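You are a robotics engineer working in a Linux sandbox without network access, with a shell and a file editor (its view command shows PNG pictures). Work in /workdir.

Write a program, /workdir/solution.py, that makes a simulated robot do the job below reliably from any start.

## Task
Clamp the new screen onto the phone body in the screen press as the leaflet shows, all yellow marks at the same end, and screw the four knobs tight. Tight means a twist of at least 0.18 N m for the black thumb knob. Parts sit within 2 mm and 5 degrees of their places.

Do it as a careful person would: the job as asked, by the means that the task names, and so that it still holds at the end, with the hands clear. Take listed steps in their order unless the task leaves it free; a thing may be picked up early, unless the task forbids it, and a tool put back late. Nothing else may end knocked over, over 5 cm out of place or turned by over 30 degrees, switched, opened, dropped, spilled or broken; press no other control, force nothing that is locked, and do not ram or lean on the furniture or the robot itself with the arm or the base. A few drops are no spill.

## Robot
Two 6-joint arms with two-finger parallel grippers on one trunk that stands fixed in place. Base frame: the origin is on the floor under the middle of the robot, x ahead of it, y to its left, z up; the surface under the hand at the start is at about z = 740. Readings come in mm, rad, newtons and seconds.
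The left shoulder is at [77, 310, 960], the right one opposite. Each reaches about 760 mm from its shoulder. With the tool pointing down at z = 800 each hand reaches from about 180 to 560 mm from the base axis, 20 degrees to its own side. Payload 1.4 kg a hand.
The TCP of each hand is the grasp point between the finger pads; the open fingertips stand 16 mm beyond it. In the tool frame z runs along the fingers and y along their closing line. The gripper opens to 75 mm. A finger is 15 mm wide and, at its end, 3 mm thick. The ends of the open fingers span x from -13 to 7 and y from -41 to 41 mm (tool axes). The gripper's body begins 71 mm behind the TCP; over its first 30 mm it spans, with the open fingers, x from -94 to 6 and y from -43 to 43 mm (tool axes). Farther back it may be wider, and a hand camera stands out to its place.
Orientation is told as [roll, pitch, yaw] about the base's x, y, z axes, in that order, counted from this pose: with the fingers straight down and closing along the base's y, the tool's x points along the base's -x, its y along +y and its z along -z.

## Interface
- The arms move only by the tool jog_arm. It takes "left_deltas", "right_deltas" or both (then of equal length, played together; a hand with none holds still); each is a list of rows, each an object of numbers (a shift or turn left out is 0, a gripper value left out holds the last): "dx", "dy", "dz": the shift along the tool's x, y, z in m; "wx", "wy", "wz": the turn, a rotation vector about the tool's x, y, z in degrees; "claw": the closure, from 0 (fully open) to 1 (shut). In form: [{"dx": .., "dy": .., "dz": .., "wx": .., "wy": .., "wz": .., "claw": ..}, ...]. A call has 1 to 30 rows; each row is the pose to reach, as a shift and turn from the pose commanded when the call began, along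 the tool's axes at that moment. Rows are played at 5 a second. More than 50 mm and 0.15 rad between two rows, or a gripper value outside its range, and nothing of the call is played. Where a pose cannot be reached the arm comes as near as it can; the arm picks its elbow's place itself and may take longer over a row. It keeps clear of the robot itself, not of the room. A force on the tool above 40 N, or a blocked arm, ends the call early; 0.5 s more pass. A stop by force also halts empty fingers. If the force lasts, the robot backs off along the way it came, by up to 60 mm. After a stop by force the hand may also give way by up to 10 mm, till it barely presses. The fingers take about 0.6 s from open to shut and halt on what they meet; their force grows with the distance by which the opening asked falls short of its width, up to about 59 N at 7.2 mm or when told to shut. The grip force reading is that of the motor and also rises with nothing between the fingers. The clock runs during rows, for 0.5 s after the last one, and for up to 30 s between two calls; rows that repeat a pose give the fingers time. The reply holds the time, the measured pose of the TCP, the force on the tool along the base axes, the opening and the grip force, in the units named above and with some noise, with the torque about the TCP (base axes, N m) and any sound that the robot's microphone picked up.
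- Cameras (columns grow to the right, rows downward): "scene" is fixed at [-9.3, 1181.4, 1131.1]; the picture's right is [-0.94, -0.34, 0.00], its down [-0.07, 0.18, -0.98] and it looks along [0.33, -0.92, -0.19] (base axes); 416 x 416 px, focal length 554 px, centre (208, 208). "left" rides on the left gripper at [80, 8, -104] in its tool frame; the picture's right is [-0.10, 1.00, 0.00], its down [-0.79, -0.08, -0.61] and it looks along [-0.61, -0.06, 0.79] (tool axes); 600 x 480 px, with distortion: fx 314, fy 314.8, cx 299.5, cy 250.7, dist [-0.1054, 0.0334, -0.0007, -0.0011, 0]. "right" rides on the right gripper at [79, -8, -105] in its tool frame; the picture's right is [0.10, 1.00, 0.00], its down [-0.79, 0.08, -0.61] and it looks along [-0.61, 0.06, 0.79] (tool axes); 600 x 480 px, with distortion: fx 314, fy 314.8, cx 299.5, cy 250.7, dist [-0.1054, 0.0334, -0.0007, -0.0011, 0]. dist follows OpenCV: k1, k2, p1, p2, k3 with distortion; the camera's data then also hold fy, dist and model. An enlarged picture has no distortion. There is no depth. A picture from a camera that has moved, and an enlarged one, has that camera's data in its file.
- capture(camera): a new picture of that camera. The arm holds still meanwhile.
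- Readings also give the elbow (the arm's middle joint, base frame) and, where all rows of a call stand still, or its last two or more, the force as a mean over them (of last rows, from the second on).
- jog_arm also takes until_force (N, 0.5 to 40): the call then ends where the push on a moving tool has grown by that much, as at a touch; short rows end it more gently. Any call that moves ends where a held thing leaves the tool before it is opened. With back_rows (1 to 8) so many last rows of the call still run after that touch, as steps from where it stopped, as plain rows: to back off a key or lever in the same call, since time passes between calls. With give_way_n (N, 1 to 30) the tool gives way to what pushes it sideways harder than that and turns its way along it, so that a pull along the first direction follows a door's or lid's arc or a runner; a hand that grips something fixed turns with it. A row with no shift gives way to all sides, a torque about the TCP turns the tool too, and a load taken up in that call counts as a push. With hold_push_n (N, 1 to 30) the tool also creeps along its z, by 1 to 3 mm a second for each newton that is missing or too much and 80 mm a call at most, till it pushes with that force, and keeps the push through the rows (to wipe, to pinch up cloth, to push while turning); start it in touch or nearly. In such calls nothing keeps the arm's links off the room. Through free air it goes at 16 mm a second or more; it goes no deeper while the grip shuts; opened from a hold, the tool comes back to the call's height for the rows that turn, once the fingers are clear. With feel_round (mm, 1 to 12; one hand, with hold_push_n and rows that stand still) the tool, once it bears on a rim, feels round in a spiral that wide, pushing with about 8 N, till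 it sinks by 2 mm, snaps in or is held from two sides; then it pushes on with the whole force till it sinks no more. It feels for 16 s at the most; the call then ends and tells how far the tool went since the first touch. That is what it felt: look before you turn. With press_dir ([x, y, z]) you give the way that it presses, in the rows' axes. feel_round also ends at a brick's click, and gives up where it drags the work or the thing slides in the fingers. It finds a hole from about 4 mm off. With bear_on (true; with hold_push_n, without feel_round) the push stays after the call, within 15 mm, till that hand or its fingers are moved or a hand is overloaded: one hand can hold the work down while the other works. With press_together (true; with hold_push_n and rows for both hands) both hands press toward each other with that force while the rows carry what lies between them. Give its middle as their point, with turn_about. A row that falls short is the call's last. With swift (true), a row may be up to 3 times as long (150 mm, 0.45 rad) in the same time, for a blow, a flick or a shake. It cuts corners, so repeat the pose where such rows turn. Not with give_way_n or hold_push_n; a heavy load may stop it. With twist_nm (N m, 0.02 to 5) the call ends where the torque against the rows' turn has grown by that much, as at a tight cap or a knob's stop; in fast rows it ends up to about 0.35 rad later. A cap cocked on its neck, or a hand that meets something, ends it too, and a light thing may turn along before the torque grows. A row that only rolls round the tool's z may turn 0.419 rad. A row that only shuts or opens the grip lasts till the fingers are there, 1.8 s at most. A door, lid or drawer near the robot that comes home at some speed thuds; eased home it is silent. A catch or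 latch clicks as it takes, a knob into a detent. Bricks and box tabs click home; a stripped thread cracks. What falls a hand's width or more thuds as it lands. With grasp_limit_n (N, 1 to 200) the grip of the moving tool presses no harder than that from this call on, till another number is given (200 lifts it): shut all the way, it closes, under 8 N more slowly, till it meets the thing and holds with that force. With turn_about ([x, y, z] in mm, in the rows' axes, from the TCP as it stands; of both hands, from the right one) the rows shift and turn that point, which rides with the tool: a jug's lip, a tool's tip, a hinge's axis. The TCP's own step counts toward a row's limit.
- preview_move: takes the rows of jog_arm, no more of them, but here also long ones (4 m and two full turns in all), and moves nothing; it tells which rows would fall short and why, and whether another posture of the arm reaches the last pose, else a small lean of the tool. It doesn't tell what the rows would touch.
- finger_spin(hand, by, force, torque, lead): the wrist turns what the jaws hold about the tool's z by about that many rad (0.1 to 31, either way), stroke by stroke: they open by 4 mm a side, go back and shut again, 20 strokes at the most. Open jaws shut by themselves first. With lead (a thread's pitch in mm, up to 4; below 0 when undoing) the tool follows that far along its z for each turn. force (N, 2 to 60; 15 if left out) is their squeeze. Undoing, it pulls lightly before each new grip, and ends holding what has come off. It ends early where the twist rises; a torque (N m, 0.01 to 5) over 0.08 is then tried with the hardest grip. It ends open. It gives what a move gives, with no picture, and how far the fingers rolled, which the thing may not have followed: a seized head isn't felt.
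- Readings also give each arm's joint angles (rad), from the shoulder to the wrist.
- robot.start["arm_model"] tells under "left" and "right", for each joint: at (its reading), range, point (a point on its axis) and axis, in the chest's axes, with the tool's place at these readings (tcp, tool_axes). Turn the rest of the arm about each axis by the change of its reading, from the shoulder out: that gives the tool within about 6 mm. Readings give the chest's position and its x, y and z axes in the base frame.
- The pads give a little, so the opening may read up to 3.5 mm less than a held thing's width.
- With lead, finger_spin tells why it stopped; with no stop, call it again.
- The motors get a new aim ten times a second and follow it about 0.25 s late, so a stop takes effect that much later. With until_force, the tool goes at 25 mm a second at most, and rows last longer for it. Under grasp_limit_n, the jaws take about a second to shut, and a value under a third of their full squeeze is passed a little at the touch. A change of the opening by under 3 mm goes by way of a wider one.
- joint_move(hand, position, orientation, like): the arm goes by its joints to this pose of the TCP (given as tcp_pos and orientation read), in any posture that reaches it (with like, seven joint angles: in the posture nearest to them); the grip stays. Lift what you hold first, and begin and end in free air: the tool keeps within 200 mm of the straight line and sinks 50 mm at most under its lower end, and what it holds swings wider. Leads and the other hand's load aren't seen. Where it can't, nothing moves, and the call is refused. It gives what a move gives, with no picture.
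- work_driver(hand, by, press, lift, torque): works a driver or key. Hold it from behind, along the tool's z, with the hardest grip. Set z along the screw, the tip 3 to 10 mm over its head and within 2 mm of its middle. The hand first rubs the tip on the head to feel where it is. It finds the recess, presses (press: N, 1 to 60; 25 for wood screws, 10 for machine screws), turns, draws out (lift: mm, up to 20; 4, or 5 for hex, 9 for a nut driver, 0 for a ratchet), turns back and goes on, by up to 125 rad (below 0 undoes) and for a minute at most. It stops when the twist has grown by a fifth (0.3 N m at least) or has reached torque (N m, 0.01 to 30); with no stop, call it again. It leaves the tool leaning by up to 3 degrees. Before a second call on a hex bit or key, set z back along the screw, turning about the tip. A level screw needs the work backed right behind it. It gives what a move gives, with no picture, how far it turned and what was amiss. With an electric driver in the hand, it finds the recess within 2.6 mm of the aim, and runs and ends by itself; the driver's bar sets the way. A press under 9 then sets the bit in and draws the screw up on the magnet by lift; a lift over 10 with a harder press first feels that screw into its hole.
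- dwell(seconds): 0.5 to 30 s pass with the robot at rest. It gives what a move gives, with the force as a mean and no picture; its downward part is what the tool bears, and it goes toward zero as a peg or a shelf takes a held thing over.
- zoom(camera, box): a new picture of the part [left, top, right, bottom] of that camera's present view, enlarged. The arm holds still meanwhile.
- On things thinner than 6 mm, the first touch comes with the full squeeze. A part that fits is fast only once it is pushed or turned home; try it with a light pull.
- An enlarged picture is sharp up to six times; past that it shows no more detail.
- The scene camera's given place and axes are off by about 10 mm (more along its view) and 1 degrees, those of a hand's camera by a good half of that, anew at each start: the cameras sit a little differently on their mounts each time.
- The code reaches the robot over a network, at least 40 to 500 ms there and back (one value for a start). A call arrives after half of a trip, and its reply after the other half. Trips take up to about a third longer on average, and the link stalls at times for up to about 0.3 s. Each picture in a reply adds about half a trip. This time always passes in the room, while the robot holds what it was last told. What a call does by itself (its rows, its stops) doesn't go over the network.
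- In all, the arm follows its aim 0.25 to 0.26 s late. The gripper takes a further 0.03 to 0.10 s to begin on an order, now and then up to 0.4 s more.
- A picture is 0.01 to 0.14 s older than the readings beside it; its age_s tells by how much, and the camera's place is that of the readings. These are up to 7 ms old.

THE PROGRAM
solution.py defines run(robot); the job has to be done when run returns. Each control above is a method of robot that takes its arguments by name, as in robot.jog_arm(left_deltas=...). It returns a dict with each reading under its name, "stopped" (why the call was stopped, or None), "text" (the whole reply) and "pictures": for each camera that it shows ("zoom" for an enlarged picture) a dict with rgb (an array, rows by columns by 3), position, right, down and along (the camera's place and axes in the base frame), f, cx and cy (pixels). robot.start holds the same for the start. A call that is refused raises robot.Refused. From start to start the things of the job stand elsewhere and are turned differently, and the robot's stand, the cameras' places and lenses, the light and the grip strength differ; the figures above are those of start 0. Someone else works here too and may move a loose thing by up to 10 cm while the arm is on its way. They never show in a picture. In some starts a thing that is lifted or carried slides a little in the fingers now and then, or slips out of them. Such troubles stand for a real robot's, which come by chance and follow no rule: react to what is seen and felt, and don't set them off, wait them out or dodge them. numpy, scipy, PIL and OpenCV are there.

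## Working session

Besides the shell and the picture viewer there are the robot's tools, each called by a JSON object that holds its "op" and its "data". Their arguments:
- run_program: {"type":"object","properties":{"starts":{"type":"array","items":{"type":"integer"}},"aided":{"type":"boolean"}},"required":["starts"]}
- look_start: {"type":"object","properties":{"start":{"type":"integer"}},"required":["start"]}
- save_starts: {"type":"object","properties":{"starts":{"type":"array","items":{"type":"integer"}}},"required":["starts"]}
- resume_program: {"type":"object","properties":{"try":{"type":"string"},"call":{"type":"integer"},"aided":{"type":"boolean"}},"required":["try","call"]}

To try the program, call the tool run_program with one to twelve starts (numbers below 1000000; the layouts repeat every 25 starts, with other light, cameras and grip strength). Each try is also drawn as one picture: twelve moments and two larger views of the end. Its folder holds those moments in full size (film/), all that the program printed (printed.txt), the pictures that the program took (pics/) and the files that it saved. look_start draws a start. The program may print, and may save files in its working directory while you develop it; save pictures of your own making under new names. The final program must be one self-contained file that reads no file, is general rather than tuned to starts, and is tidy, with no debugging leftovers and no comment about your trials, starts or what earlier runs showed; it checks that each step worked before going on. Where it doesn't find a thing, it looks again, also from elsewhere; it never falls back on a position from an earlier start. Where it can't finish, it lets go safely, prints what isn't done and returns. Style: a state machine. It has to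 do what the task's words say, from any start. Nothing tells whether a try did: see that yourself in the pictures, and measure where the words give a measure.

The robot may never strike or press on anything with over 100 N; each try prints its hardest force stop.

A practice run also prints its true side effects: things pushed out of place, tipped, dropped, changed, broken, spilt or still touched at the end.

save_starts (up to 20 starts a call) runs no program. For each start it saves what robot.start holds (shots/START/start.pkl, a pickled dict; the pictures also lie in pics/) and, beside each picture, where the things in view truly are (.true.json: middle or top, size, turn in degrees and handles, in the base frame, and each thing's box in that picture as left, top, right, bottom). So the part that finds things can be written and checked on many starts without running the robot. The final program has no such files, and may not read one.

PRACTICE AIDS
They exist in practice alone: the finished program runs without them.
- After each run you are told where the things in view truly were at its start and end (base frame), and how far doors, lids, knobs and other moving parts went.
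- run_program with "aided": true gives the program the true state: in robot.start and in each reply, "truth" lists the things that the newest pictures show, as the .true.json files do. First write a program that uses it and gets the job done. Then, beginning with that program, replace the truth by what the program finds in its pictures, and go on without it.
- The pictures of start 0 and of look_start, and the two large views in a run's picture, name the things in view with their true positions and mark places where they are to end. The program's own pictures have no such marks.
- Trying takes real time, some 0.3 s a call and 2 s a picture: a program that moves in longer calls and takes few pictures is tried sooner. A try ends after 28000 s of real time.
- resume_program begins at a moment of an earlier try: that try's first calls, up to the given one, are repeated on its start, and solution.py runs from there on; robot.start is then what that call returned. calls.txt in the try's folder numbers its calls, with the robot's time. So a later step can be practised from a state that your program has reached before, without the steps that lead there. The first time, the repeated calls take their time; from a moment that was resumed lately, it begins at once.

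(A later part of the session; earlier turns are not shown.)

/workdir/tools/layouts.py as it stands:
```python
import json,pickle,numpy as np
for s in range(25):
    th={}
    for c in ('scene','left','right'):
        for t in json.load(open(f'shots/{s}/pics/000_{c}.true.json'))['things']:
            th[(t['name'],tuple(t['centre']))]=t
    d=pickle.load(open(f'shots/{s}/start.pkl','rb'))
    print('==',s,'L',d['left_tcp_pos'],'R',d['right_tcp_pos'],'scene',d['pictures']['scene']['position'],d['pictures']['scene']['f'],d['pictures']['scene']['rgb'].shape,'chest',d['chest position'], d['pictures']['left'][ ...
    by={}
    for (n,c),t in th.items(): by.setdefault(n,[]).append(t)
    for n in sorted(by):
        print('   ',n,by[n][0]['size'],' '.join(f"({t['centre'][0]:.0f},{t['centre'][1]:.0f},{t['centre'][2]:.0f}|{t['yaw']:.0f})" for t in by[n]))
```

{"op": "run_program", "data": {"starts": [12,1], "aided": true}}

```text
start 12: the program ran to its end; ended at 4 s after 9 calls; force stops 0; side effects: none; picture: runs/004_start12/film.png
truly, at the start (base frame, mm): red silicone pad middle [600.0, 230.0, 757.0], turned -90.0 degrees; purple phone body middle [600.0, 328.0, 758.0], turned -90.0 degrees; new black screen middle [600.0, -30.0, 756.0], turned -90.0 degrees; padded press plate middle [600.0, -128.0, 760.0], turned -90.0 degrees; blue clamp bar middle [495.0, 339.0, 753.0], turned -95.0 degrees; blue clamp bar middle [410.0, 288.0, 753.0], turned 117.0 degrees; white nylon collar middle [429.0, -34.0, 752.0], turned 131.0 degrees; white nylon collar middle [412.0, 47.0, 752.0], turned 0.0 degrees; white nylon collar middle [549.0, -213.0, 752.0], turned -5.0 degrees; white nylon collar middle [337.0, -202.0, 744.0], turned -85.0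 degrees; black thumb knob middle [356.0, -7.0, 747.0], turned -65.0 degrees; black thumb knob middle [304.0, -14.0, 747.0], turned -87.0 degrees; black thumb knob middle [326.0, -87.0, 747.0], turned -174.0 degrees; black thumb knob middle [385.0, -137.0, 752.0], turned -113.0 degrees; screen press base middle [538.0, 100.0, 779.0], turned -90.0 degrees; beige work board middle [538.0, 100.0, 747.0], turned -90.0 degrees
truly, at the end (base frame, mm): red silicone pad middle [600.0, 230.0, 757.0], turned -90.0 degrees; purple phone body middle [600.0, 328.0, 758.0], turned -90.0 degrees; new black screen middle [600.0, -30.0, 756.0], turned -90.0 degrees; padded press plate middle [600.0, -128.0, 760.0], turned -90.0 degrees; blue clamp bar middle [495.0, 339.0, 753.0], turned -95.0 degrees; blue clamp bar middle [410.0, 288.0, 753.0], turned 117.0 degrees; white nylon collar middle [429.0, -34.0, 752.0], turned 131.0 degrees; white nylon collar middle [412.0, 47.0, 752.0], turned 0.0 degrees; white nylon collar middle [549.0, -213.0, 752.0], turned -5.0 degrees; white nylon collar middle [337.0, -202.0, 744.0], turned -85.0 degrees; black thumb knob middle [356.0, -7.0, 747.0], turned -65.0 degrees; black thumb knob middle [304.0, -14.0, 747.0], turned -87.0 degrees; black thumb knob middle [326.0, -87.0, 747.0], turned -174.0 degrees; black thumb knob middle [385.0, -137.0, 752.0], turned -113.0 degrees; screen press base middle [538.0, 100.0, 779.0], turned -90.0 degrees; beige work board middle [538.0, 100.0, 747.0], turned -90.0 degrees
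array([ 253.2,  321.6, 1785.8]), 'right': array([-0.9114, -0.4116,  0.    ]), 'down': array([-0.3882,  0.8596, -0.3322]), 'along': array([ 0.1367, -0.3028, -0.9432]), 'f': 821.6, 'cx': 432.6, 'cy': 282.9, 'age_s': 0.051, 'rgb': (416, 416, 3)}
[20, 89, 113, 181] {'position': array([ 253.2,  321.6, 1785.8]), 'right': array([-0.9114, -0.4116,  0.    ]), 'down': array([-0.3882,  0.8596, -0.3322]), 'along': array([ 0.1367, -0.3028, -0.9432]), 'f': 1766.9, 'cx': 840.9, 'cy': 534.5, 'age_s': 0.08, 'rgb': (416, 416, 3)}
[0, 152, 73, 250] {'position': array([ 253.2,  321.6, 1785.8]), 'right': array([-0.9114, -0.4116,  0.    ]), 'down': array([-0.3882,  0.8596, -0.3322]), 'along': array([ 0.1367, -0.3028, -0.9432]), 'f': 1676.8, 'cx': 882.9, 'cy': 237.7, 'age_s': 0.08, 'rgb': (416, 416, 3)}
[46, 112, 132, 198] {'position': array([ 253.2,  321.6, 1785.8]), 'right': array([-0.9114, -0.4116,  0.    ]), 'down': array([-0.3882,  0.8596, -0.3322]), 'along': array([ 0.1367, -0.3028, -0.9432]), 'f': 1910.8, 'cx': 783.6, 'cy': 464.4, 'age_s': 0.09, 'rgb': (416, 416, 3)}
[5, 172, 96, 263] {'position': array([ 253.2,  321.6, 1785.8]), 'right': array([-0.9114, -0.4116,  0.    ]), 'down': array([-0.3882,  0.8596, -0.3322]), 'along': array([ 0.1367, -0.3028, -0.9432]), 'f': 1805.8, 'cx': 928.0, 'cy': 164.6, 'age_s': 0.063, 'rgb': (416, 416, 3)}
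[100, 176, 190, 266] {'position': array([ 253.2,  321.6, 1785.8]), 'right': array([-0.9114, -0.4116,  0.    ]), 'down': array([-0.3882,  0.8596, -0.3322]), 'along': array([ 0.1367, -0.3028, -0.9432]), 'f': 1825.8, 'cx': 499.2, 'cy': 147.9, 'age_s': 0.083, 'rgb': (416, 416, 3)}
[47, 227, 139, 319] {'position': array([ 253.2,  321.6, 1785.8]), 'right': array([-0.9114, -0.4116,  0.    ]), 'down': array([-0.3882,  0.8596, -0.3322]), 'along': array([ 0.1367, -0.3028, -0.9432]), 'f': 1786.1, 'cx': 728.0, 'cy': -85.9, 'age_s': 0.056, 'rgb': (416, 416, 3)}
[114, 118, 197, 201] {'position': array([ 253.2,  321.6, 1785.8]), 'right': array([-0.9114, -0.4116,  0.    ]), 'down': array([-0.3882,  0.8596, -0.3322]), 'along': array([ 0.1367, -0.3028, -0.9432]), 'f': 1979.8, 'cx': 471.1, 'cy': 451.1, 'age_s': 0.086, 'rgb': (416, 416, 3)}
[164, 168, 250, 255] {'position': array([ 253.2,  321.6, 1785.8]), 'right': array([-0.9114, -0.4116,  0.    ]), 'down': array([-0.3882,  0.8596, -0.3322]), 'along': array([ 0.1367, -0.3028, -0.9432]), 'f': 1888.8, 'cx': 212.8, 'cy': 191.3, 'age_s': 0.085, 'rgb': (416, 416, 3)}
4.78 times; it has an f, cx and cy of its own

start 1: the program ran to its end; ended at 2 s after 9 calls; force stops 0; side effects: none; picture: runs/004_start1/film.png
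truly, at the start (base frame, mm): red silicone pad middle [600.0, 230.0, 757.0], turned -90.0 degrees; purple phone body middle [600.0, 328.0, 758.0], turned -90.0 degrees; new black screen middle [600.0, -30.0, 756.0], turned -90.0 degrees; padded press plate middle [600.0, -128.0, 760.0], turned -90.0 degrees; blue clamp bar middle [253.0, 208.0, 745.0], turned -142.0 degrees; blue clamp bar middle [435.0, 340.0, 753.0], turned 95.0 degrees; white nylon collar middle [502.0, 226.0, 752.0], turned -162.0 degrees; white nylon collar middle [499.0, -122.0, 752.0], turned -143.0 degrees; white nylon collar middle [654.0, -243.0, 744.0], turned -30.0 degrees; white nylon collar middle [543.0, -193.0, 752.0], turned 169.0 degrees; black thumb knob middle [373.0, 67.0, 747.0], turned 101.0 degrees; black thumb knob middle [360.0, 18.0, 747.0], turned -62.0 degrees; black thumb knob middle [332.0, -72.0, 747.0], turned 150.0 degrees; black thumb knob middle [355.0, -169.0, 747.0], turned 66.0 degrees; screen press base middle [538.0, 100.0, 779.0], turned -90.0 degrees; beige work board middle [538.0, 100.0, 747.0], turned -90.0 degrees
truly, at the end (base frame, mm): red silicone pad middle [600.0, 230.0, 757.0], turned -90.0 degrees; purple phone body middle [600.0, 328.0, 758.0], turned -90.0 degrees; new black screen middle [600.0, -30.0, 756.0], turned -90.0 degrees; padded press plate middle [600.0, -128.0, 760.0], turned -90.0 degrees; blue clamp bar middle [253.0, 208.0, 745.0], turned -142.0 degrees; blue clamp bar middle [435.0, 340.0, 753.0], turned 95.0 degrees; white nylon collar middle [502.0, 226.0, 752.0], turned -162.0 degrees; white nylon collar middle [499.0, -122.0, 752.0], turned -143.0 degrees; white nylon collar middle [654.0, -243.0, 744.0], turned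 -30.0 degrees; white nylon collar middle [543.0, -193.0, 752.0], turned 169.0 degrees; black thumb knob middle [373.0, 67.0, 747.0], turned 101.0 degrees; black thumb knob middle [360.0, 18.0, 747.0], turned -62.0 degrees; black thumb knob middle [332.0, -72.0, 747.0], turned 150.0 degrees; black thumb knob middle [355.0, -169.0, 747.0], turned 66.0 degrees; screen press base middle [538.0, 100.0, 779.0], turned -90.0 degrees; beige work board middle [538.0, 100.0, 747.0], turned -90.0 degrees
ray([ 234.4,  720.5, 1446.8]), 'right': array([-0.9138, -0.4062,  0.    ]), 'down': array([-0.2755,  0.6198, -0.7348]), 'along': array([ 0.2984, -0.6714, -0.6783]), 'f': 791.5, 'cx': 335.4, 'cy': 290.2, 'age_s': 0.121, 'rgb': (416, 416, 3)}
[45, 63, 158, 176] {'position': array([ 234.4,  720.5, 1446.8]), 'right': array([-0.9138, -0.4062,  0.    ]), 'down': array([-0.2755,  0.6198, -0.7348]), 'along': array([ 0.2984, -0.6714, -0.6783]), 'f': 1807.1, 'cx': 600.1, 'cy': 533.8, 'age_s': 0.111, 'rgb': (416, 416, 3)}
[0, 109, 107, 239] {'position': array([ 234.4,  720.5, 1446.8]), 'right': array([-0.9138, -0.4062,  0.    ]), 'down': array([-0.2755,  0.6198, -0.7348]), 'along': array([ 0.2984, -0.6714, -0.6783]), 'f': 1570.8, 'cx': 665.6, 'cy': 316.8, 'age_s': 0.114, 'rgb': (416, 416, 3)}
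[68, 100, 177, 209] {'position': array([ 234.4,  720.5, 1446.8]), 'right': array([-0.9138, -0.4062,  0.    ]), 'down': array([-0.2755,  0.6198, -0.7348]), 'along': array([ 0.2984, -0.6714, -0.6783]), 'f': 1873.4, 'cx': 534.3, 'cy': 412.2, 'age_s': 0.127, 'rgb': (416, 416, 3)}
[6, 149, 130, 274] {'position': array([ 234.4,  720.5, 1446.8]), 'right': array([-0.9138, -0.4062,  0.    ]), 'down': array([-0.2755,  0.6198, -0.7348]), 'along': array([ 0.2984, -0.6714, -0.6783]), 'f': 1633.6, 'cx': 673.9, 'cy': 196.4, 'age_s': 0.13, 'rgb': (416, 416, 3)}
[134, 161, 256, 283] {'position': array([ 234.4,  720.5, 1446.8]), 'right': array([-0.9138, -0.4062,  0.    ]), 'down': array([-0.2755,  0.6198, -0.7348]), 'along': array([ 0.2984, -0.6714, -0.6783]), 'f': 1673.8, 'cx': 252.3, 'cy': 160.3, 'age_s': 0.11, 'rgb': (416, 416, 3)}
[53, 215, 188, 350] {'position': array([ 234.4,  720.5, 1446.8]), 'right': array([-0.9138, -0.4062,  0.    ]), 'down': array([-0.2755,  0.6198, -0.7348]), 'along': array([ 0.2984, -0.6714, -0.6783]), 'f': 1512.6, 'cx': 477.6, 'cy': -21.6, 'age_s': 0.113, 'rgb': (416, 416, 3)}
[151, 115, 256, 221] {'position': array([ 234.4,  720.5, 1446.8]), 'right': array([-0.9138, -0.4062,  0.    ]), 'down': array([-0.2755,  0.6198, -0.7348]), 'along': array([ 0.2984, -0.6714, -0.6783]), 'f': 1926.4, 'cx': 225.7, 'cy': 365.0, 'age_s': 0.116, 'rgb': (416, 416, 3)}
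[218, 159, 335, 276] {'position': array([ 234.4,  720.5, 1446.8]), 'right': array([-0.9138, -0.4062,  0.    ]), 'down': array([-0.2755,  0.6198, -0.7348]), 'along': array([ 0.2984, -0.6714, -0.6783]), 'f': 1745.3, 'cx': -35.6, 'cy': 174.2, 'age_s': 0.12, 'rgb': (416, 416, 3)}
3.56 times; it has an f, cx and cy of its own
```

```bash
cd /workdir && ls -R runs/004_start1 | head -60; cat runs/004_start1/calls.txt; cat > tools/mont.py <<'E'
import sys,glob
from PIL import Image, ImageDraw
out=sys.argv[1]; cols=int(sys.argv[2]); fs=sys.argv[3:]
ims=[Image.open(f).convert('RGB') for f in fs]
w=max(i.width for i in ims); h=max(i.height for i in ims)
rows=(len(ims)+cols-1)//cols
M=Image.new('RGB',(w*cols,h*rows))
for k,i in enumerate(ims):
    M.paste(i,((k%cols)*w,(k//cols)*h)); ImageDraw.Draw(M).text(((k%cols)*w+3,(k//cols)*h+3),'/'.join(fs[k].split('/')[-3:]).replace('pics/',''),fill=(0,255,0))
if M.width>1800: M=M.resize((1800,int(M.height*1800/M.width)),Image.LANCZOS)
M.save(out)
E
python3 tools/mont.py /tmp/m1.png 3 runs/004_start1/pics/*zoom*.png;python3 tools/mont.py /tmp/m2.png 3 runs/004_start12/pics/*zoom*.png
```

```text
runs/004_start1:
calls.txt
film
film.png
pics
printed.txt
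solution.py

runs/004_start1/film:
00_0s.png
01_0s.png
02_0s.png
03_0s.png
04_0s.png
05_0s.png
06_2s.png
07_2s.png
08_2s.png
09_2s.png
10_2s.png
11_2s.png

runs/004_start1/pics:
000_left.json
000_left.png
000_right.json
000_right.png
000_scene.json
000_scene.png
001_zoom.json
001_zoom.png
002_zoom.json
002_zoom.png
003_zoom.json
003_zoom.png
004_zoom.json
004_zoom.png
005_zoom.json
005_zoom.png
006_zoom.json
006_zoom.png
007_zoom.json
007_zoom.png
008_zoom.json
008_zoom.png
009_zoom.json
009_zoom.png
1 0.1 s zoom
2 0.3 s zoom
3 0.5 s zoom
4 0.6 s zoom
5 0.8 s zoom
6 1.0 s zoom
7 1.2 s zoom
8 1.3 s zoom
9 1.5 s zoom
```

View /tmp/m1.png

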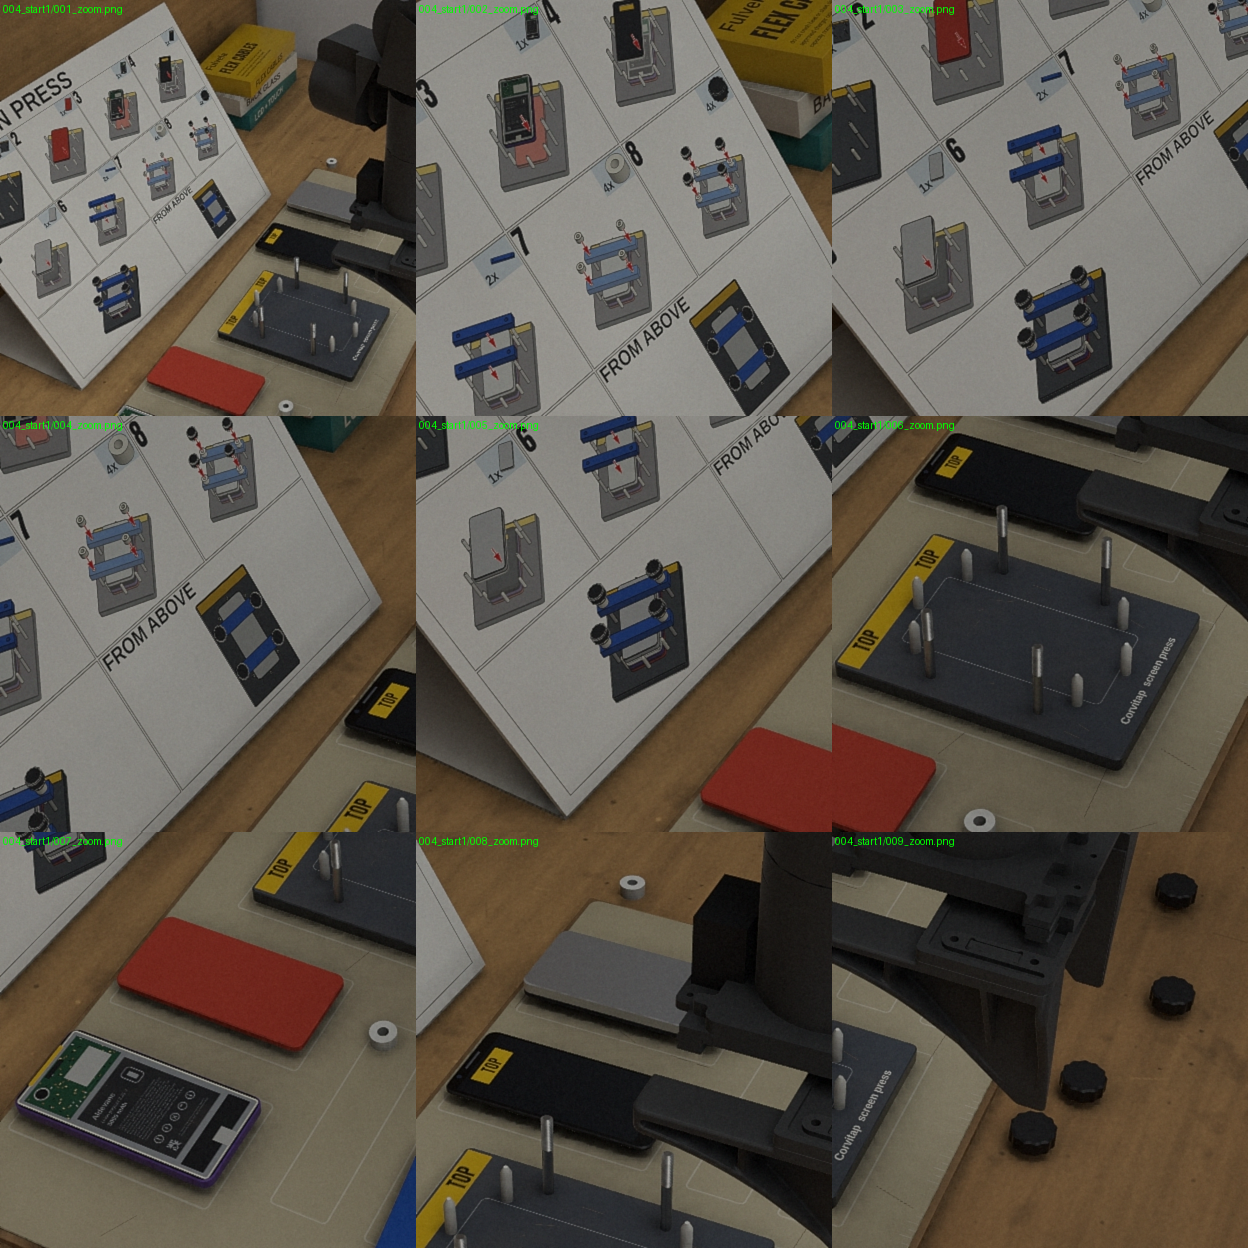

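View /tmp/m2.png

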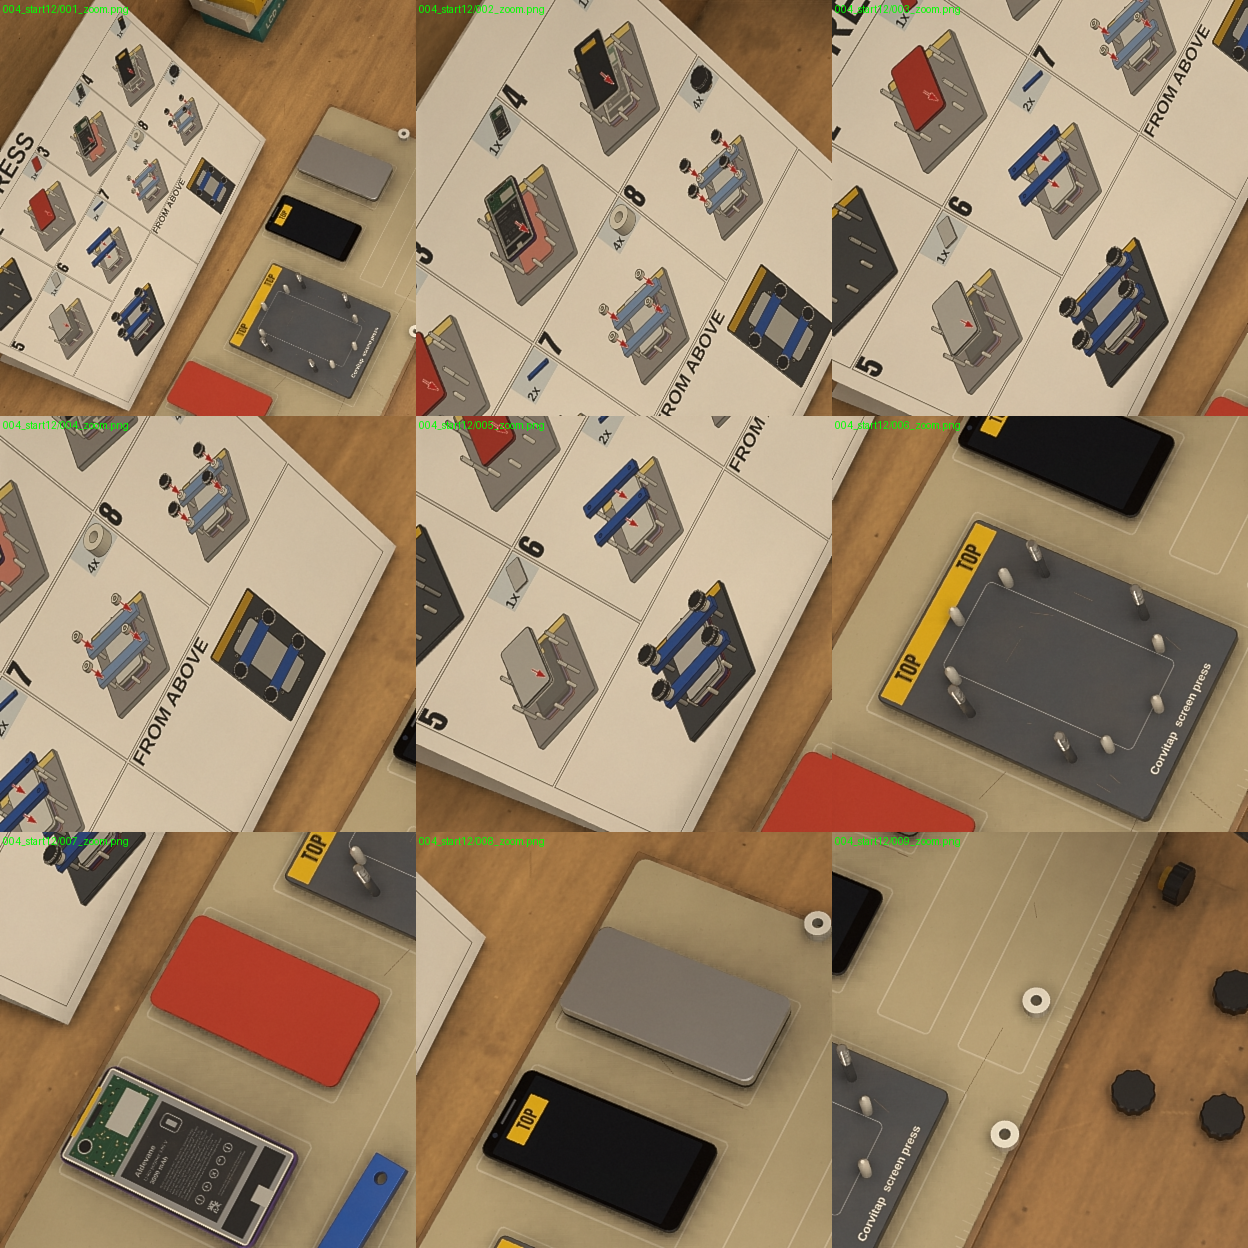

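```bash
cd /workdir && python3 - <<'E'
import json
for s in range(25):
    th={}
    for c in ('scene','left','right'):
        for t in json.load(open(f'shots/{s}/pics/000_{c}.true.json'))['things']:
            th[(t['name'],tuple(t['centre']))]=t
    for t in th.values():
        if t['tilt']>0: print(s,{k:v for k,v in t.items() if k!='box'})
E
python3 tools/mont.py /tmp/m1.png 5 $(for s in $(seq 0 24); do echo shots/$s/pics/000_scene.png; done)
```

```text
2 {'name': 'black thumb knob', 'centre': [389.0, -127.0, 752.0], 'size': [26.0, 26.0, 15.0], 'yaw': 109.0, 'tilt': 83, 'foot_top_z': [734.0, 770.0]}
3 {'name': 'black thumb knob', 'centre': [394.0, -80.0, 749.0], 'size': [26.0, 26.0, 15.0], 'yaw': -89.0, 'tilt': 11, 'foot_top_z': [739.0, 759.0]}
5 {'name': 'white nylon collar', 'centre': [414.0, -181.0, 747.0], 'size': [16.0, 16.0, 8.0], 'yaw': -177.0, 'tilt': 90, 'foot_top_z': [737.0, 758.0]}
7 {'name': 'blue clamp bar', 'centre': [370.0, 192.0, 750.0], 'size': [116.0, 20.0, 10.0], 'yaw': -139.0, 'tilt': 5, 'foot_top_z': [740.0, 760.0]}
7 {'name': 'black thumb knob', 'centre': [395.0, -82.0, 751.0], 'size': [26.0, 26.0, 15.0], 'yaw': -35.0, 'tilt': 50, 'foot_top_z': [733.0, 769.0]}
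9 {'name': 'blue clamp bar', 'centre': [392.0, 366.0, 750.0], 'size': [116.0, 20.0, 10.0], 'yaw': 101.0, 'tilt': 15, 'foot_top_z': [740.0, 761.0]}
9 {'name': 'white nylon collar', 'centre': [499.0, -231.0, 747.0], 'size': [16.0, 16.0, 8.0], 'yaw': 177.0, 'tilt': 90, 'foot_top_z': [737.0, 758.0]}
10 {'name': 'black thumb knob', 'centre': [392.0, -113.0, 749.0], 'size': [26.0, 26.0, 15.0], 'yaw': -14.0, 'tilt': 11, 'foot_top_z': [738.0, 759.0]}
10 {'name': 'black thumb knob', 'centre': [527.0, -227.0, 752.0], 'size': [26.0, 26.0, 15.0], 'yaw': 168.0, 'tilt': 62, 'foot_top_z': [733.0, 770.0]}
11 {'name': 'blue clamp bar', 'centre': [391.0, 419.0, 750.0], 'size': [116.0, 20.0, 10.0], 'yaw': -78.0, 'tilt': 14, 'foot_top_z': [740.0, 760.0]}
11 {'name': 'white nylon collar', 'centre': [392.0, -110.0, 747.0], 'size': [16.0, 16.0, 8.0], 'yaw': -84.0, 'tilt': 90, 'foot_top_z': [737.0, 758.0]}
11 {'name': 'black thumb knob', 'centre': [396.0, -65.0, 751.0], 'size': [26.0, 26.0, 15.0], 'yaw': -79.0, 'tilt': 54, 'foot_top_z': [733.0, 769.0]}
12 {'name': 'black thumb knob', 'centre': [385.0, -137.0, 752.0], 'size': [26.0, 26.0, 15.0], 'yaw': -113.0, 'tilt': 83, 'foot_top_z': [734.0, 770.0]}
13 {'name': 'white nylon collar', 'centre': [394.0, -19.0, 747.0], 'size': [16.0, 16.0, 8.0], 'yaw': -87.0, 'tilt': 90, 'foot_top_z': [737.0, 758.0]}
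14 {'name': 'blue clamp bar', 'centre': [398.0, 336.0, 751.0], 'size': [116.0, 20.0, 10.0], 'yaw': -82.0, 'tilt': 21, 'foot_top_z': [740.0, 763.0]}
14 {'name': 'white nylon collar', 'centre': [397.0, -104.0, 748.0], 'size': [16.0, 16.0, 8.0], 'yaw': 165.0, 'tilt': 40, 'foot_top_z': [739.0, 757.0]}
14 {'name': 'black thumb knob', 'centre': [556.0, -177.0, 751.0], 'size': [26.0, 26.0, 15.0], 'yaw': -162.0, 'tilt': 55, 'foot_top_z': [733.0, 770.0]}
15 {'name': 'black thumb knob', 'centre': [458.0, -229.0, 749.0], 'size': [26.0, 26.0, 15.0], 'yaw': -5.0, 'tilt': 11, 'foot_top_z': [739.0, 759.0]}
17 {'name': 'blue clamp bar', 'centre': [358.0, 65.0, 750.0], 'size': [116.0, 20.0, 10.0], 'yaw': 169.0, 'tilt': 4, 'foot_top_z': [740.0, 759.0]}
18 {'name': 'blue clamp bar', 'centre': [386.0, 313.0, 751.0], 'size': [116.0, 20.0, 10.0], 'yaw': 23.0, 'tilt': 6, 'foot_top_z': [740.0, 762.0]}
18 {'name': 'blue clamp bar', 'centre': [356.0, 189.0, 749.0], 'size': [116.0, 20.0, 10.0], 'yaw': 154.0, 'tilt': 4, 'foot_top_z': [740.0, 759.0]}
19 {'name': 'white nylon collar', 'centre': [388.0, 130.0, 744.0], 'size': [16.0, 16.0, 8.0], 'yaw': -70.0, 'tilt': 180, 'foot_top_z': [740.0, 748.0]}
20 {'name': 'blue clamp bar', 'centre': [423.0, 269.0, 749.0], 'size': [116.0, 20.0, 10.0], 'yaw': 67.0, 'tilt': 8, 'foot_top_z': [740.0, 758.0]}
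21 {'name': 'blue clamp bar', 'centre': [371.0, 167.0, 750.0], 'size': [116.0, 20.0, 10.0], 'yaw': -39.0, 'tilt': 6, 'foot_top_z': [740.0, 760.0]}
21 {'name': 'black thumb knob', 'centre': [394.0, -50.0, 749.0], 'size': [26.0, 26.0, 15.0], 'yaw': 128.0, 'tilt': 11, 'foot_top_z': [738.0, 760.0]}
22 {'name': 'blue clamp bar', 'centre': [362.0, 182.0, 750.0], 'size': [116.0, 20.0, 10.0], 'yaw': -10.0, 'tilt': 5, 'foot_top_z': [740.0, 759.0]}
22 {'name': 'blue clamp bar', 'centre': [396.0, 303.0, 752.0], 'size': [116.0, 20.0, 10.0], 'yaw': -61.0, 'tilt': 11, 'foot_top_z': [740.0, 763.0]}
22 {'name': 'black thumb knob', 'centre': [394.0, -41.0, 749.0], 'size': [26.0, 26.0, 15.0], 'yaw': 6.0, 'tilt': 11, 'foot_top_z': [739.0, 759.0]}
23 {'name': 'blue clamp bar', 'centre': [355.0, 206.0, 749.0], 'size': [116.0, 20.0, 10.0], 'yaw': 173.0, 'tilt': 4, 'foot_top_z': [740.0, 759.0]}
24 {'name': 'black thumb knob', 'centre': [394.0, -146.0, 749.0], 'size': [26.0, 26.0, 15.0], 'yaw': 116.0, 'tilt': 11, 'foot_top_z': [738.0, 760.0]}
24 {'name': 'black thumb knob', 'centre': [391.0, -205.0, 752.0], 'size': [26.0, 26.0, 15.0], 'yaw': -138.0, 'tilt': 83, 'foot_top_z': [734.0, 770.0]}
```

View /tmp/m1.png

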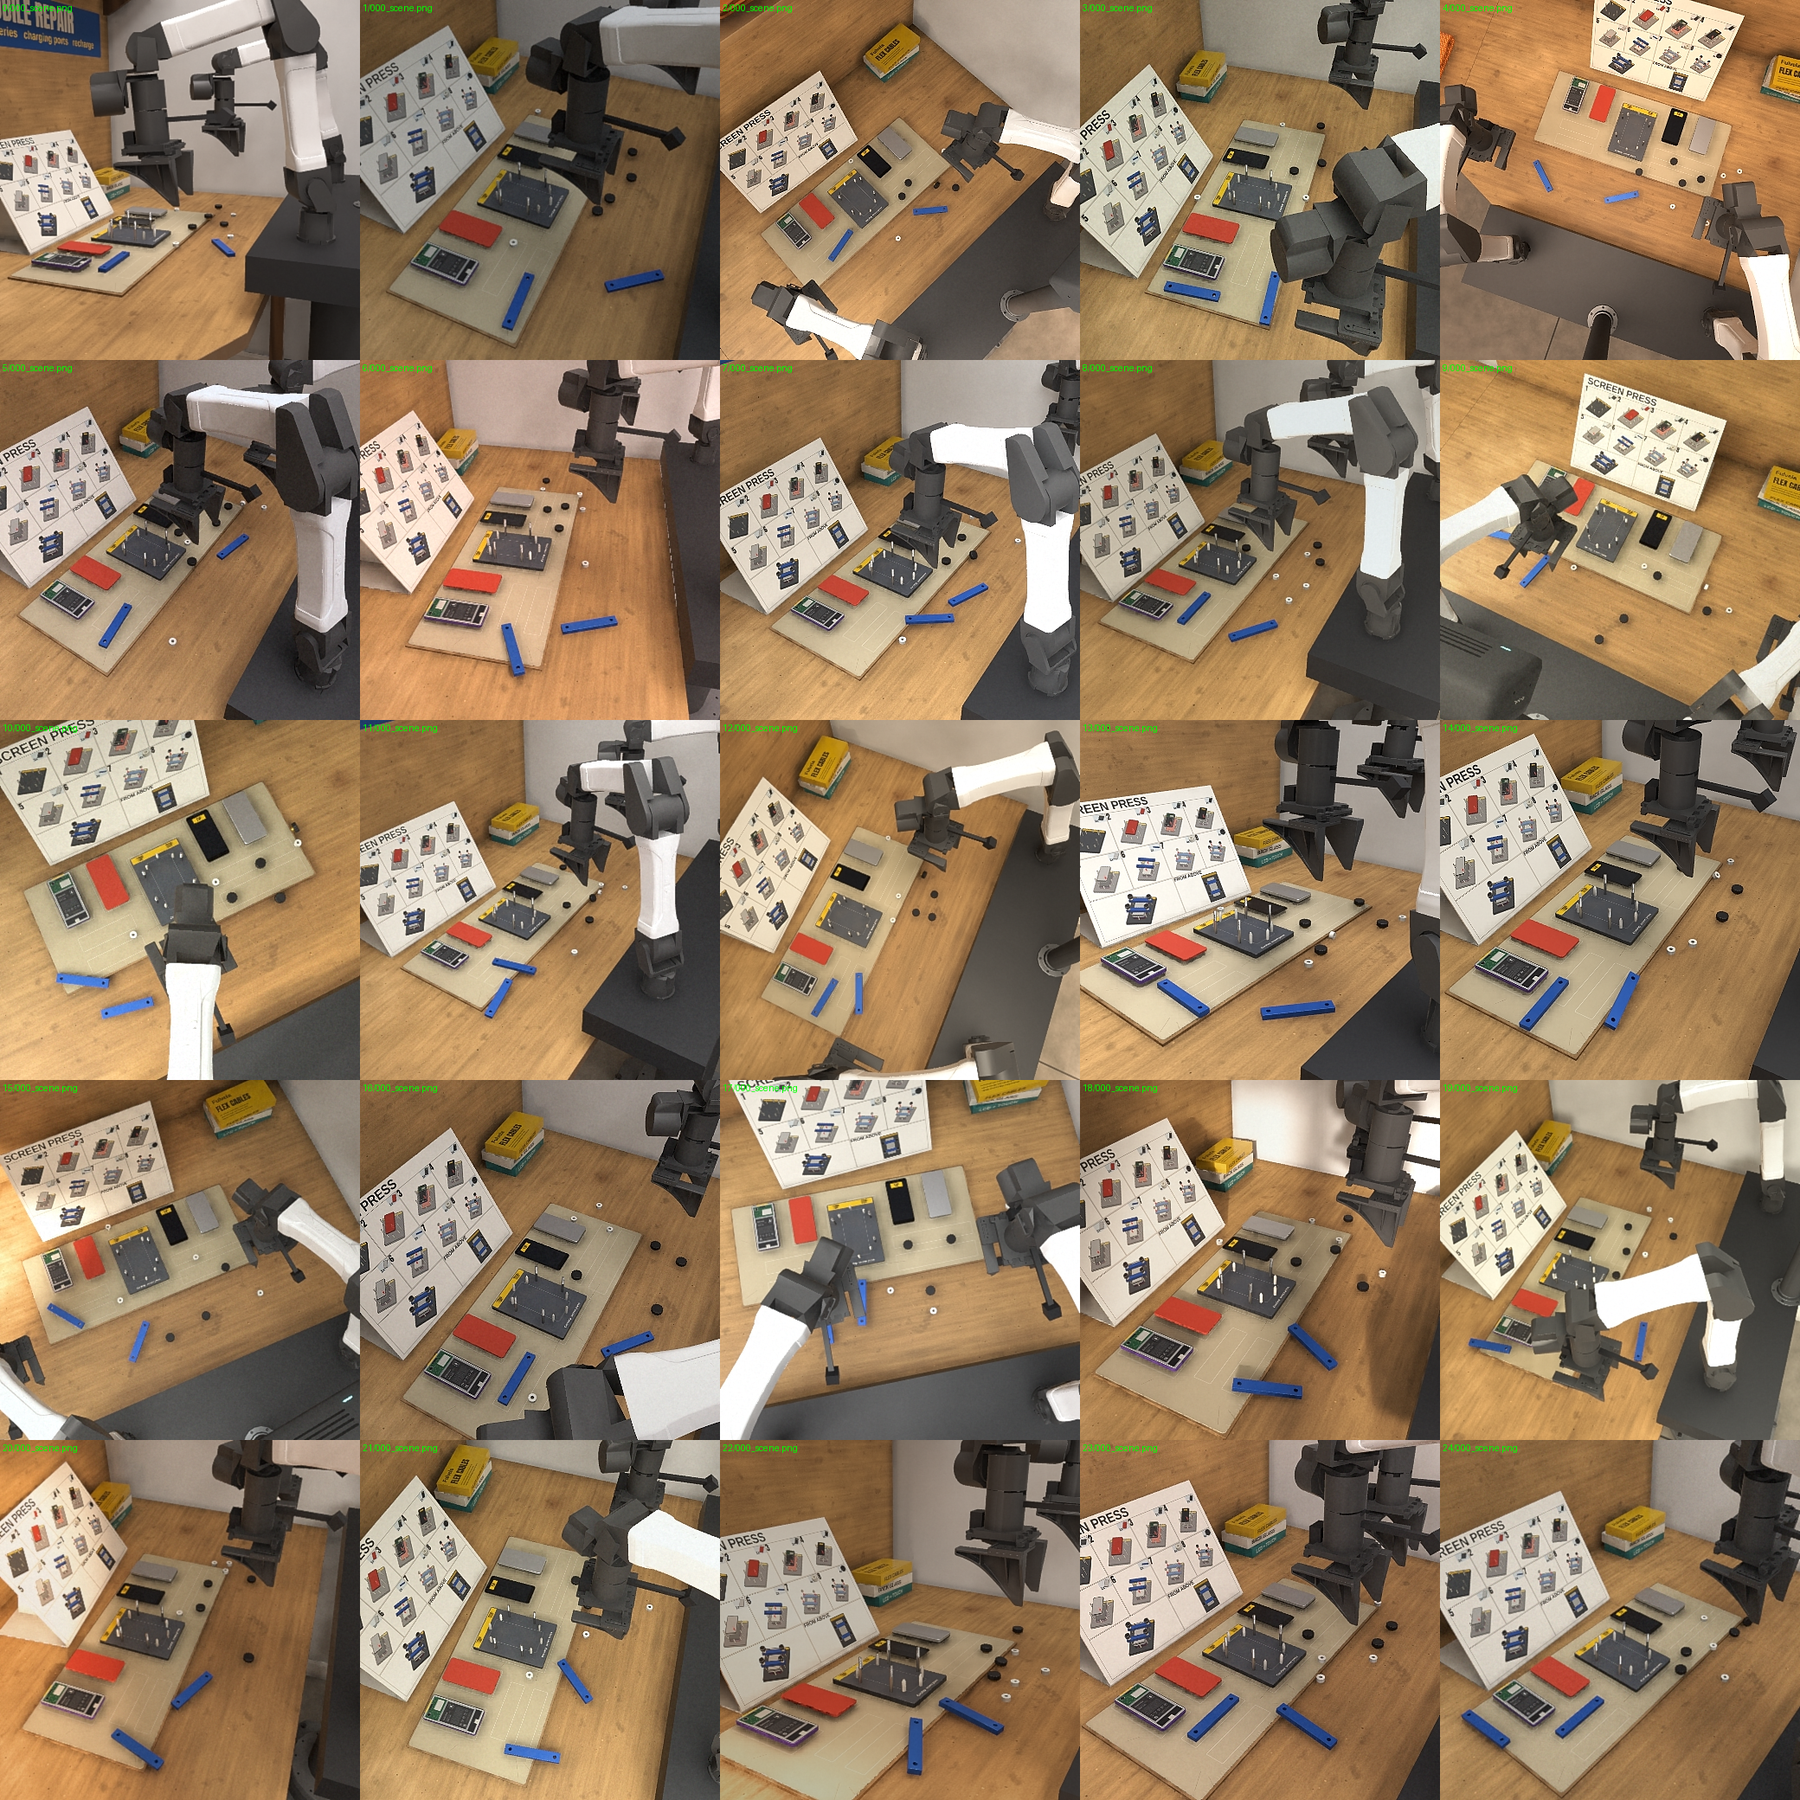

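View /workdir/runs/004_start12/film.png

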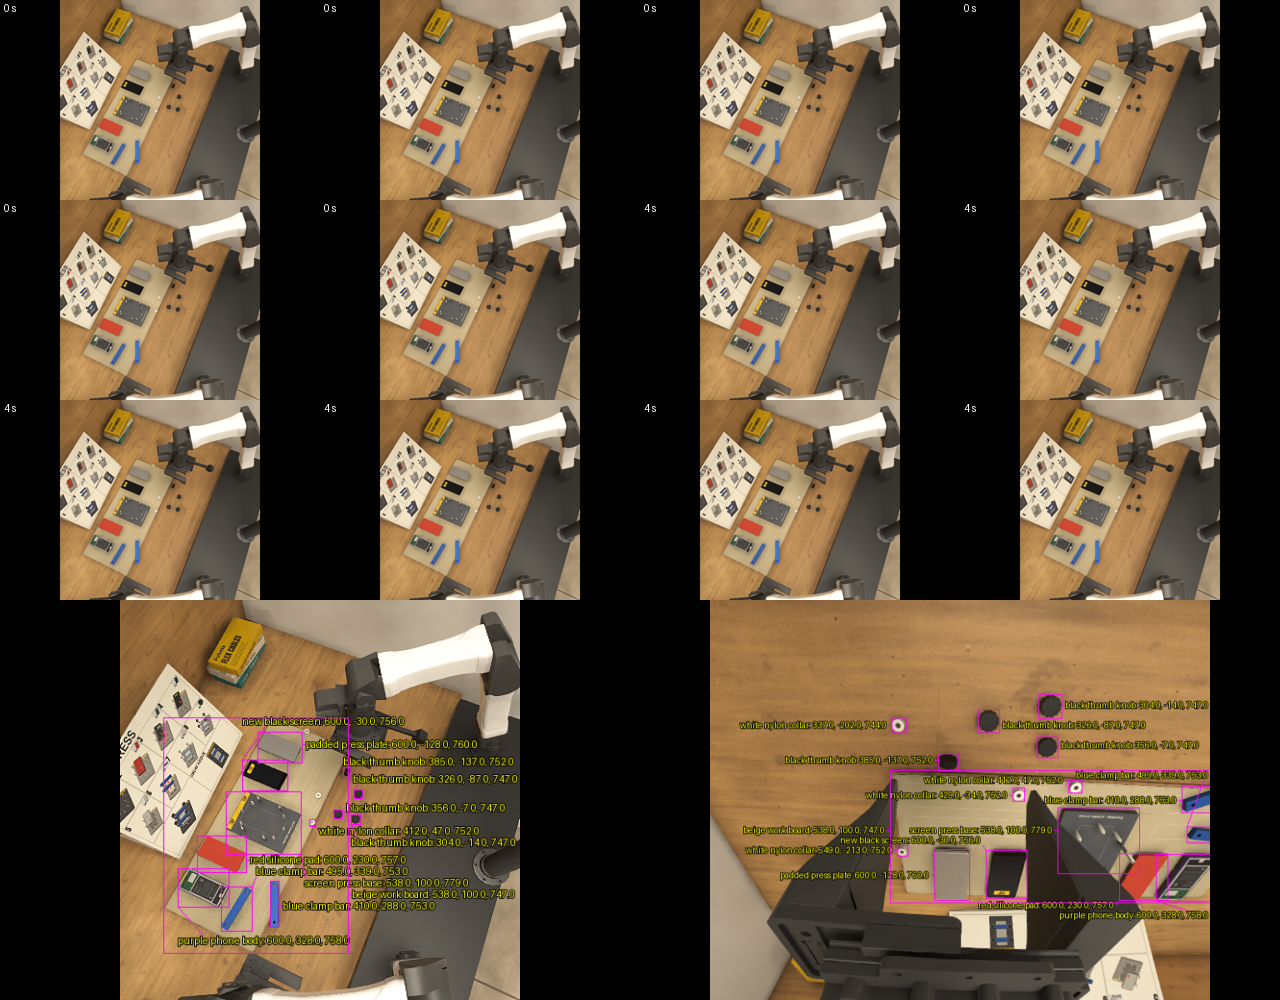

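```bash
cd /workdir
cat > tools/kin0.py <<'E'
import pickle,numpy as np
from scipy.spatial.transform import Rotation as Rot
np.set_printoptions(precision=2,suppress=True,linewidth=150)
for s in (0,1,7):
  d=pickle.load(open(f'shots/{s}/start.pkl','rb'))
  for h in ('left','right'):
    m=d['arm_model'][h]
    at=np.array(m['at']);P=np.array(m['point']);A=np.array(m['axis'])
    q=np.array([0,0,0,np.pi/2,0,np.pi/2,0])
    T=np.eye(4); pts=[];ax=[]
    for i in range(7):
        pts.append(T[:3,:3]@P[i]+T[:3,3]); ax.append(T[:3,:3]@A[i])
        if i==2: continue
        R=Rot.from_rotvec(A[i]/np.linalg.norm(A[i])*(q[i]-at[i])).as_matrix()
        M=np.eye(4);M[:3,:3]=R;M[:3,3]=P[i]-R@P[i]
        T=T@M
    print(s,h); 
    print(np.hstack([pts,ax])[[0,1,3,4,5,6]]); print('tcp',T[:3,:3]@m['tcp']+T[:3,3]); print((T[:3,:3]@np.array(m['tool_axes']).T).ravel())
E
python3 tools/kin0.py
```

```text
0 left
[[ 60.   300.   -40.9    0.     0.    -1.  ]
 [ 79.95 299.96   0.     0.     1.     0.  ]
 [ 80.03 299.96 264.05   0.     1.    -0.  ]
 [324.95 299.94 324.     0.     1.    -0.  ]
 [398.97 299.98 363.6    0.     0.     1.  ]
 [434.28 299.96 324.01  -1.     0.     0.  ]]
tcp [565.3  300.03 280.06]
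[ 0.  0.  1.  0.  1. -0. -1.  0. -0.]
0 right
[[  60.   -300.    -40.9     0.      0.      1.  ]
 [  80.   -299.94    0.      0.      1.      0.  ]
 [  80.04 -299.98  264.05    0.      1.      0.  ]
 [ 325.04 -300.02  324.03    0.      1.      0.  ]
 [ 399.06 -300.07  363.51   -0.      0.     -1.  ]
 [ 434.35 -299.99  323.95    1.      0.     -0.  ]]
tcp [ 565.34 -300.02  280.01]
[-0. -0.  1. -0.  1.  0. -1. -0. -0.]
1 left
[[ 60.   300.   -40.9    0.     0.    -1.  ]
 [ 79.99 299.97   0.     0.     1.     0.  ]
 [ 80.01 299.93 263.95   0.     1.     0.  ]
 [325.04 299.94 324.02   0.     1.    -0.  ]
 [399.01 300.03 363.53  -0.     0.     1.  ]
 [434.34 300.01 324.02  -1.     0.     0.  ]]
tcp [565.35 299.94 279.94]
[ 0.  0.  1. -0.  1. -0. -1. -0. -0.]
1 right
[[  60.   -300.    -40.9     0.      0.      1.  ]
 [  79.99 -299.99    0.      0.      1.      0.  ]
 [  79.99 -299.94  264.04    0.      1.     -0.  ]
 [ 324.93 -300.    324.07    0.      1.     -0.  ]
 [ 398.97 -299.99  363.67    0.     -0.     -1.  ]
 [ 434.24 -300.04  324.12    1.      0.      0.  ]]
tcp [ 565.32 -300.02  280.15]
[ 0. -0.  1.  0.  1.  0. -1.  0.  0.]
7 left
[[ 60.   300.   -40.9    0.     0.    -1.  ]
 [ 79.99 299.99   0.    -0.     1.     0.  ]
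 [ 79.99 299.92 264.02  -0.     1.    -0.  ]
 [324.99 300.01 323.99  -0.     1.    -0.  ]
 [399.03 300.   363.53   0.     0.     1.  ]
 [434.3  299.96 324.02  -1.    -0.     0.  ]]
tcp [565.22 300.02 279.98]
[-0. -0.  1.  0.  1.  0. -1.  0. -0.]
7 right
[[  60.   -300.    -40.9     0.      0.      1.  ]
 [  79.98 -299.98    0.     -0.      1.      0.  ]
 [  79.96 -299.96  264.02   -0.      1.      0.  ]
 [ 324.96 -299.95  324.03   -0.      1.      0.  ]
 [ 399.02 -300.    363.54    0.      0.     -1.  ]
 [ 434.27 -300.03  324.08    1.      0.      0.  ]]
tcp [ 565.29 -300.03  280.11]
[ 0.  0.  1. -0.  1.  0. -1. -0.  0.]
```

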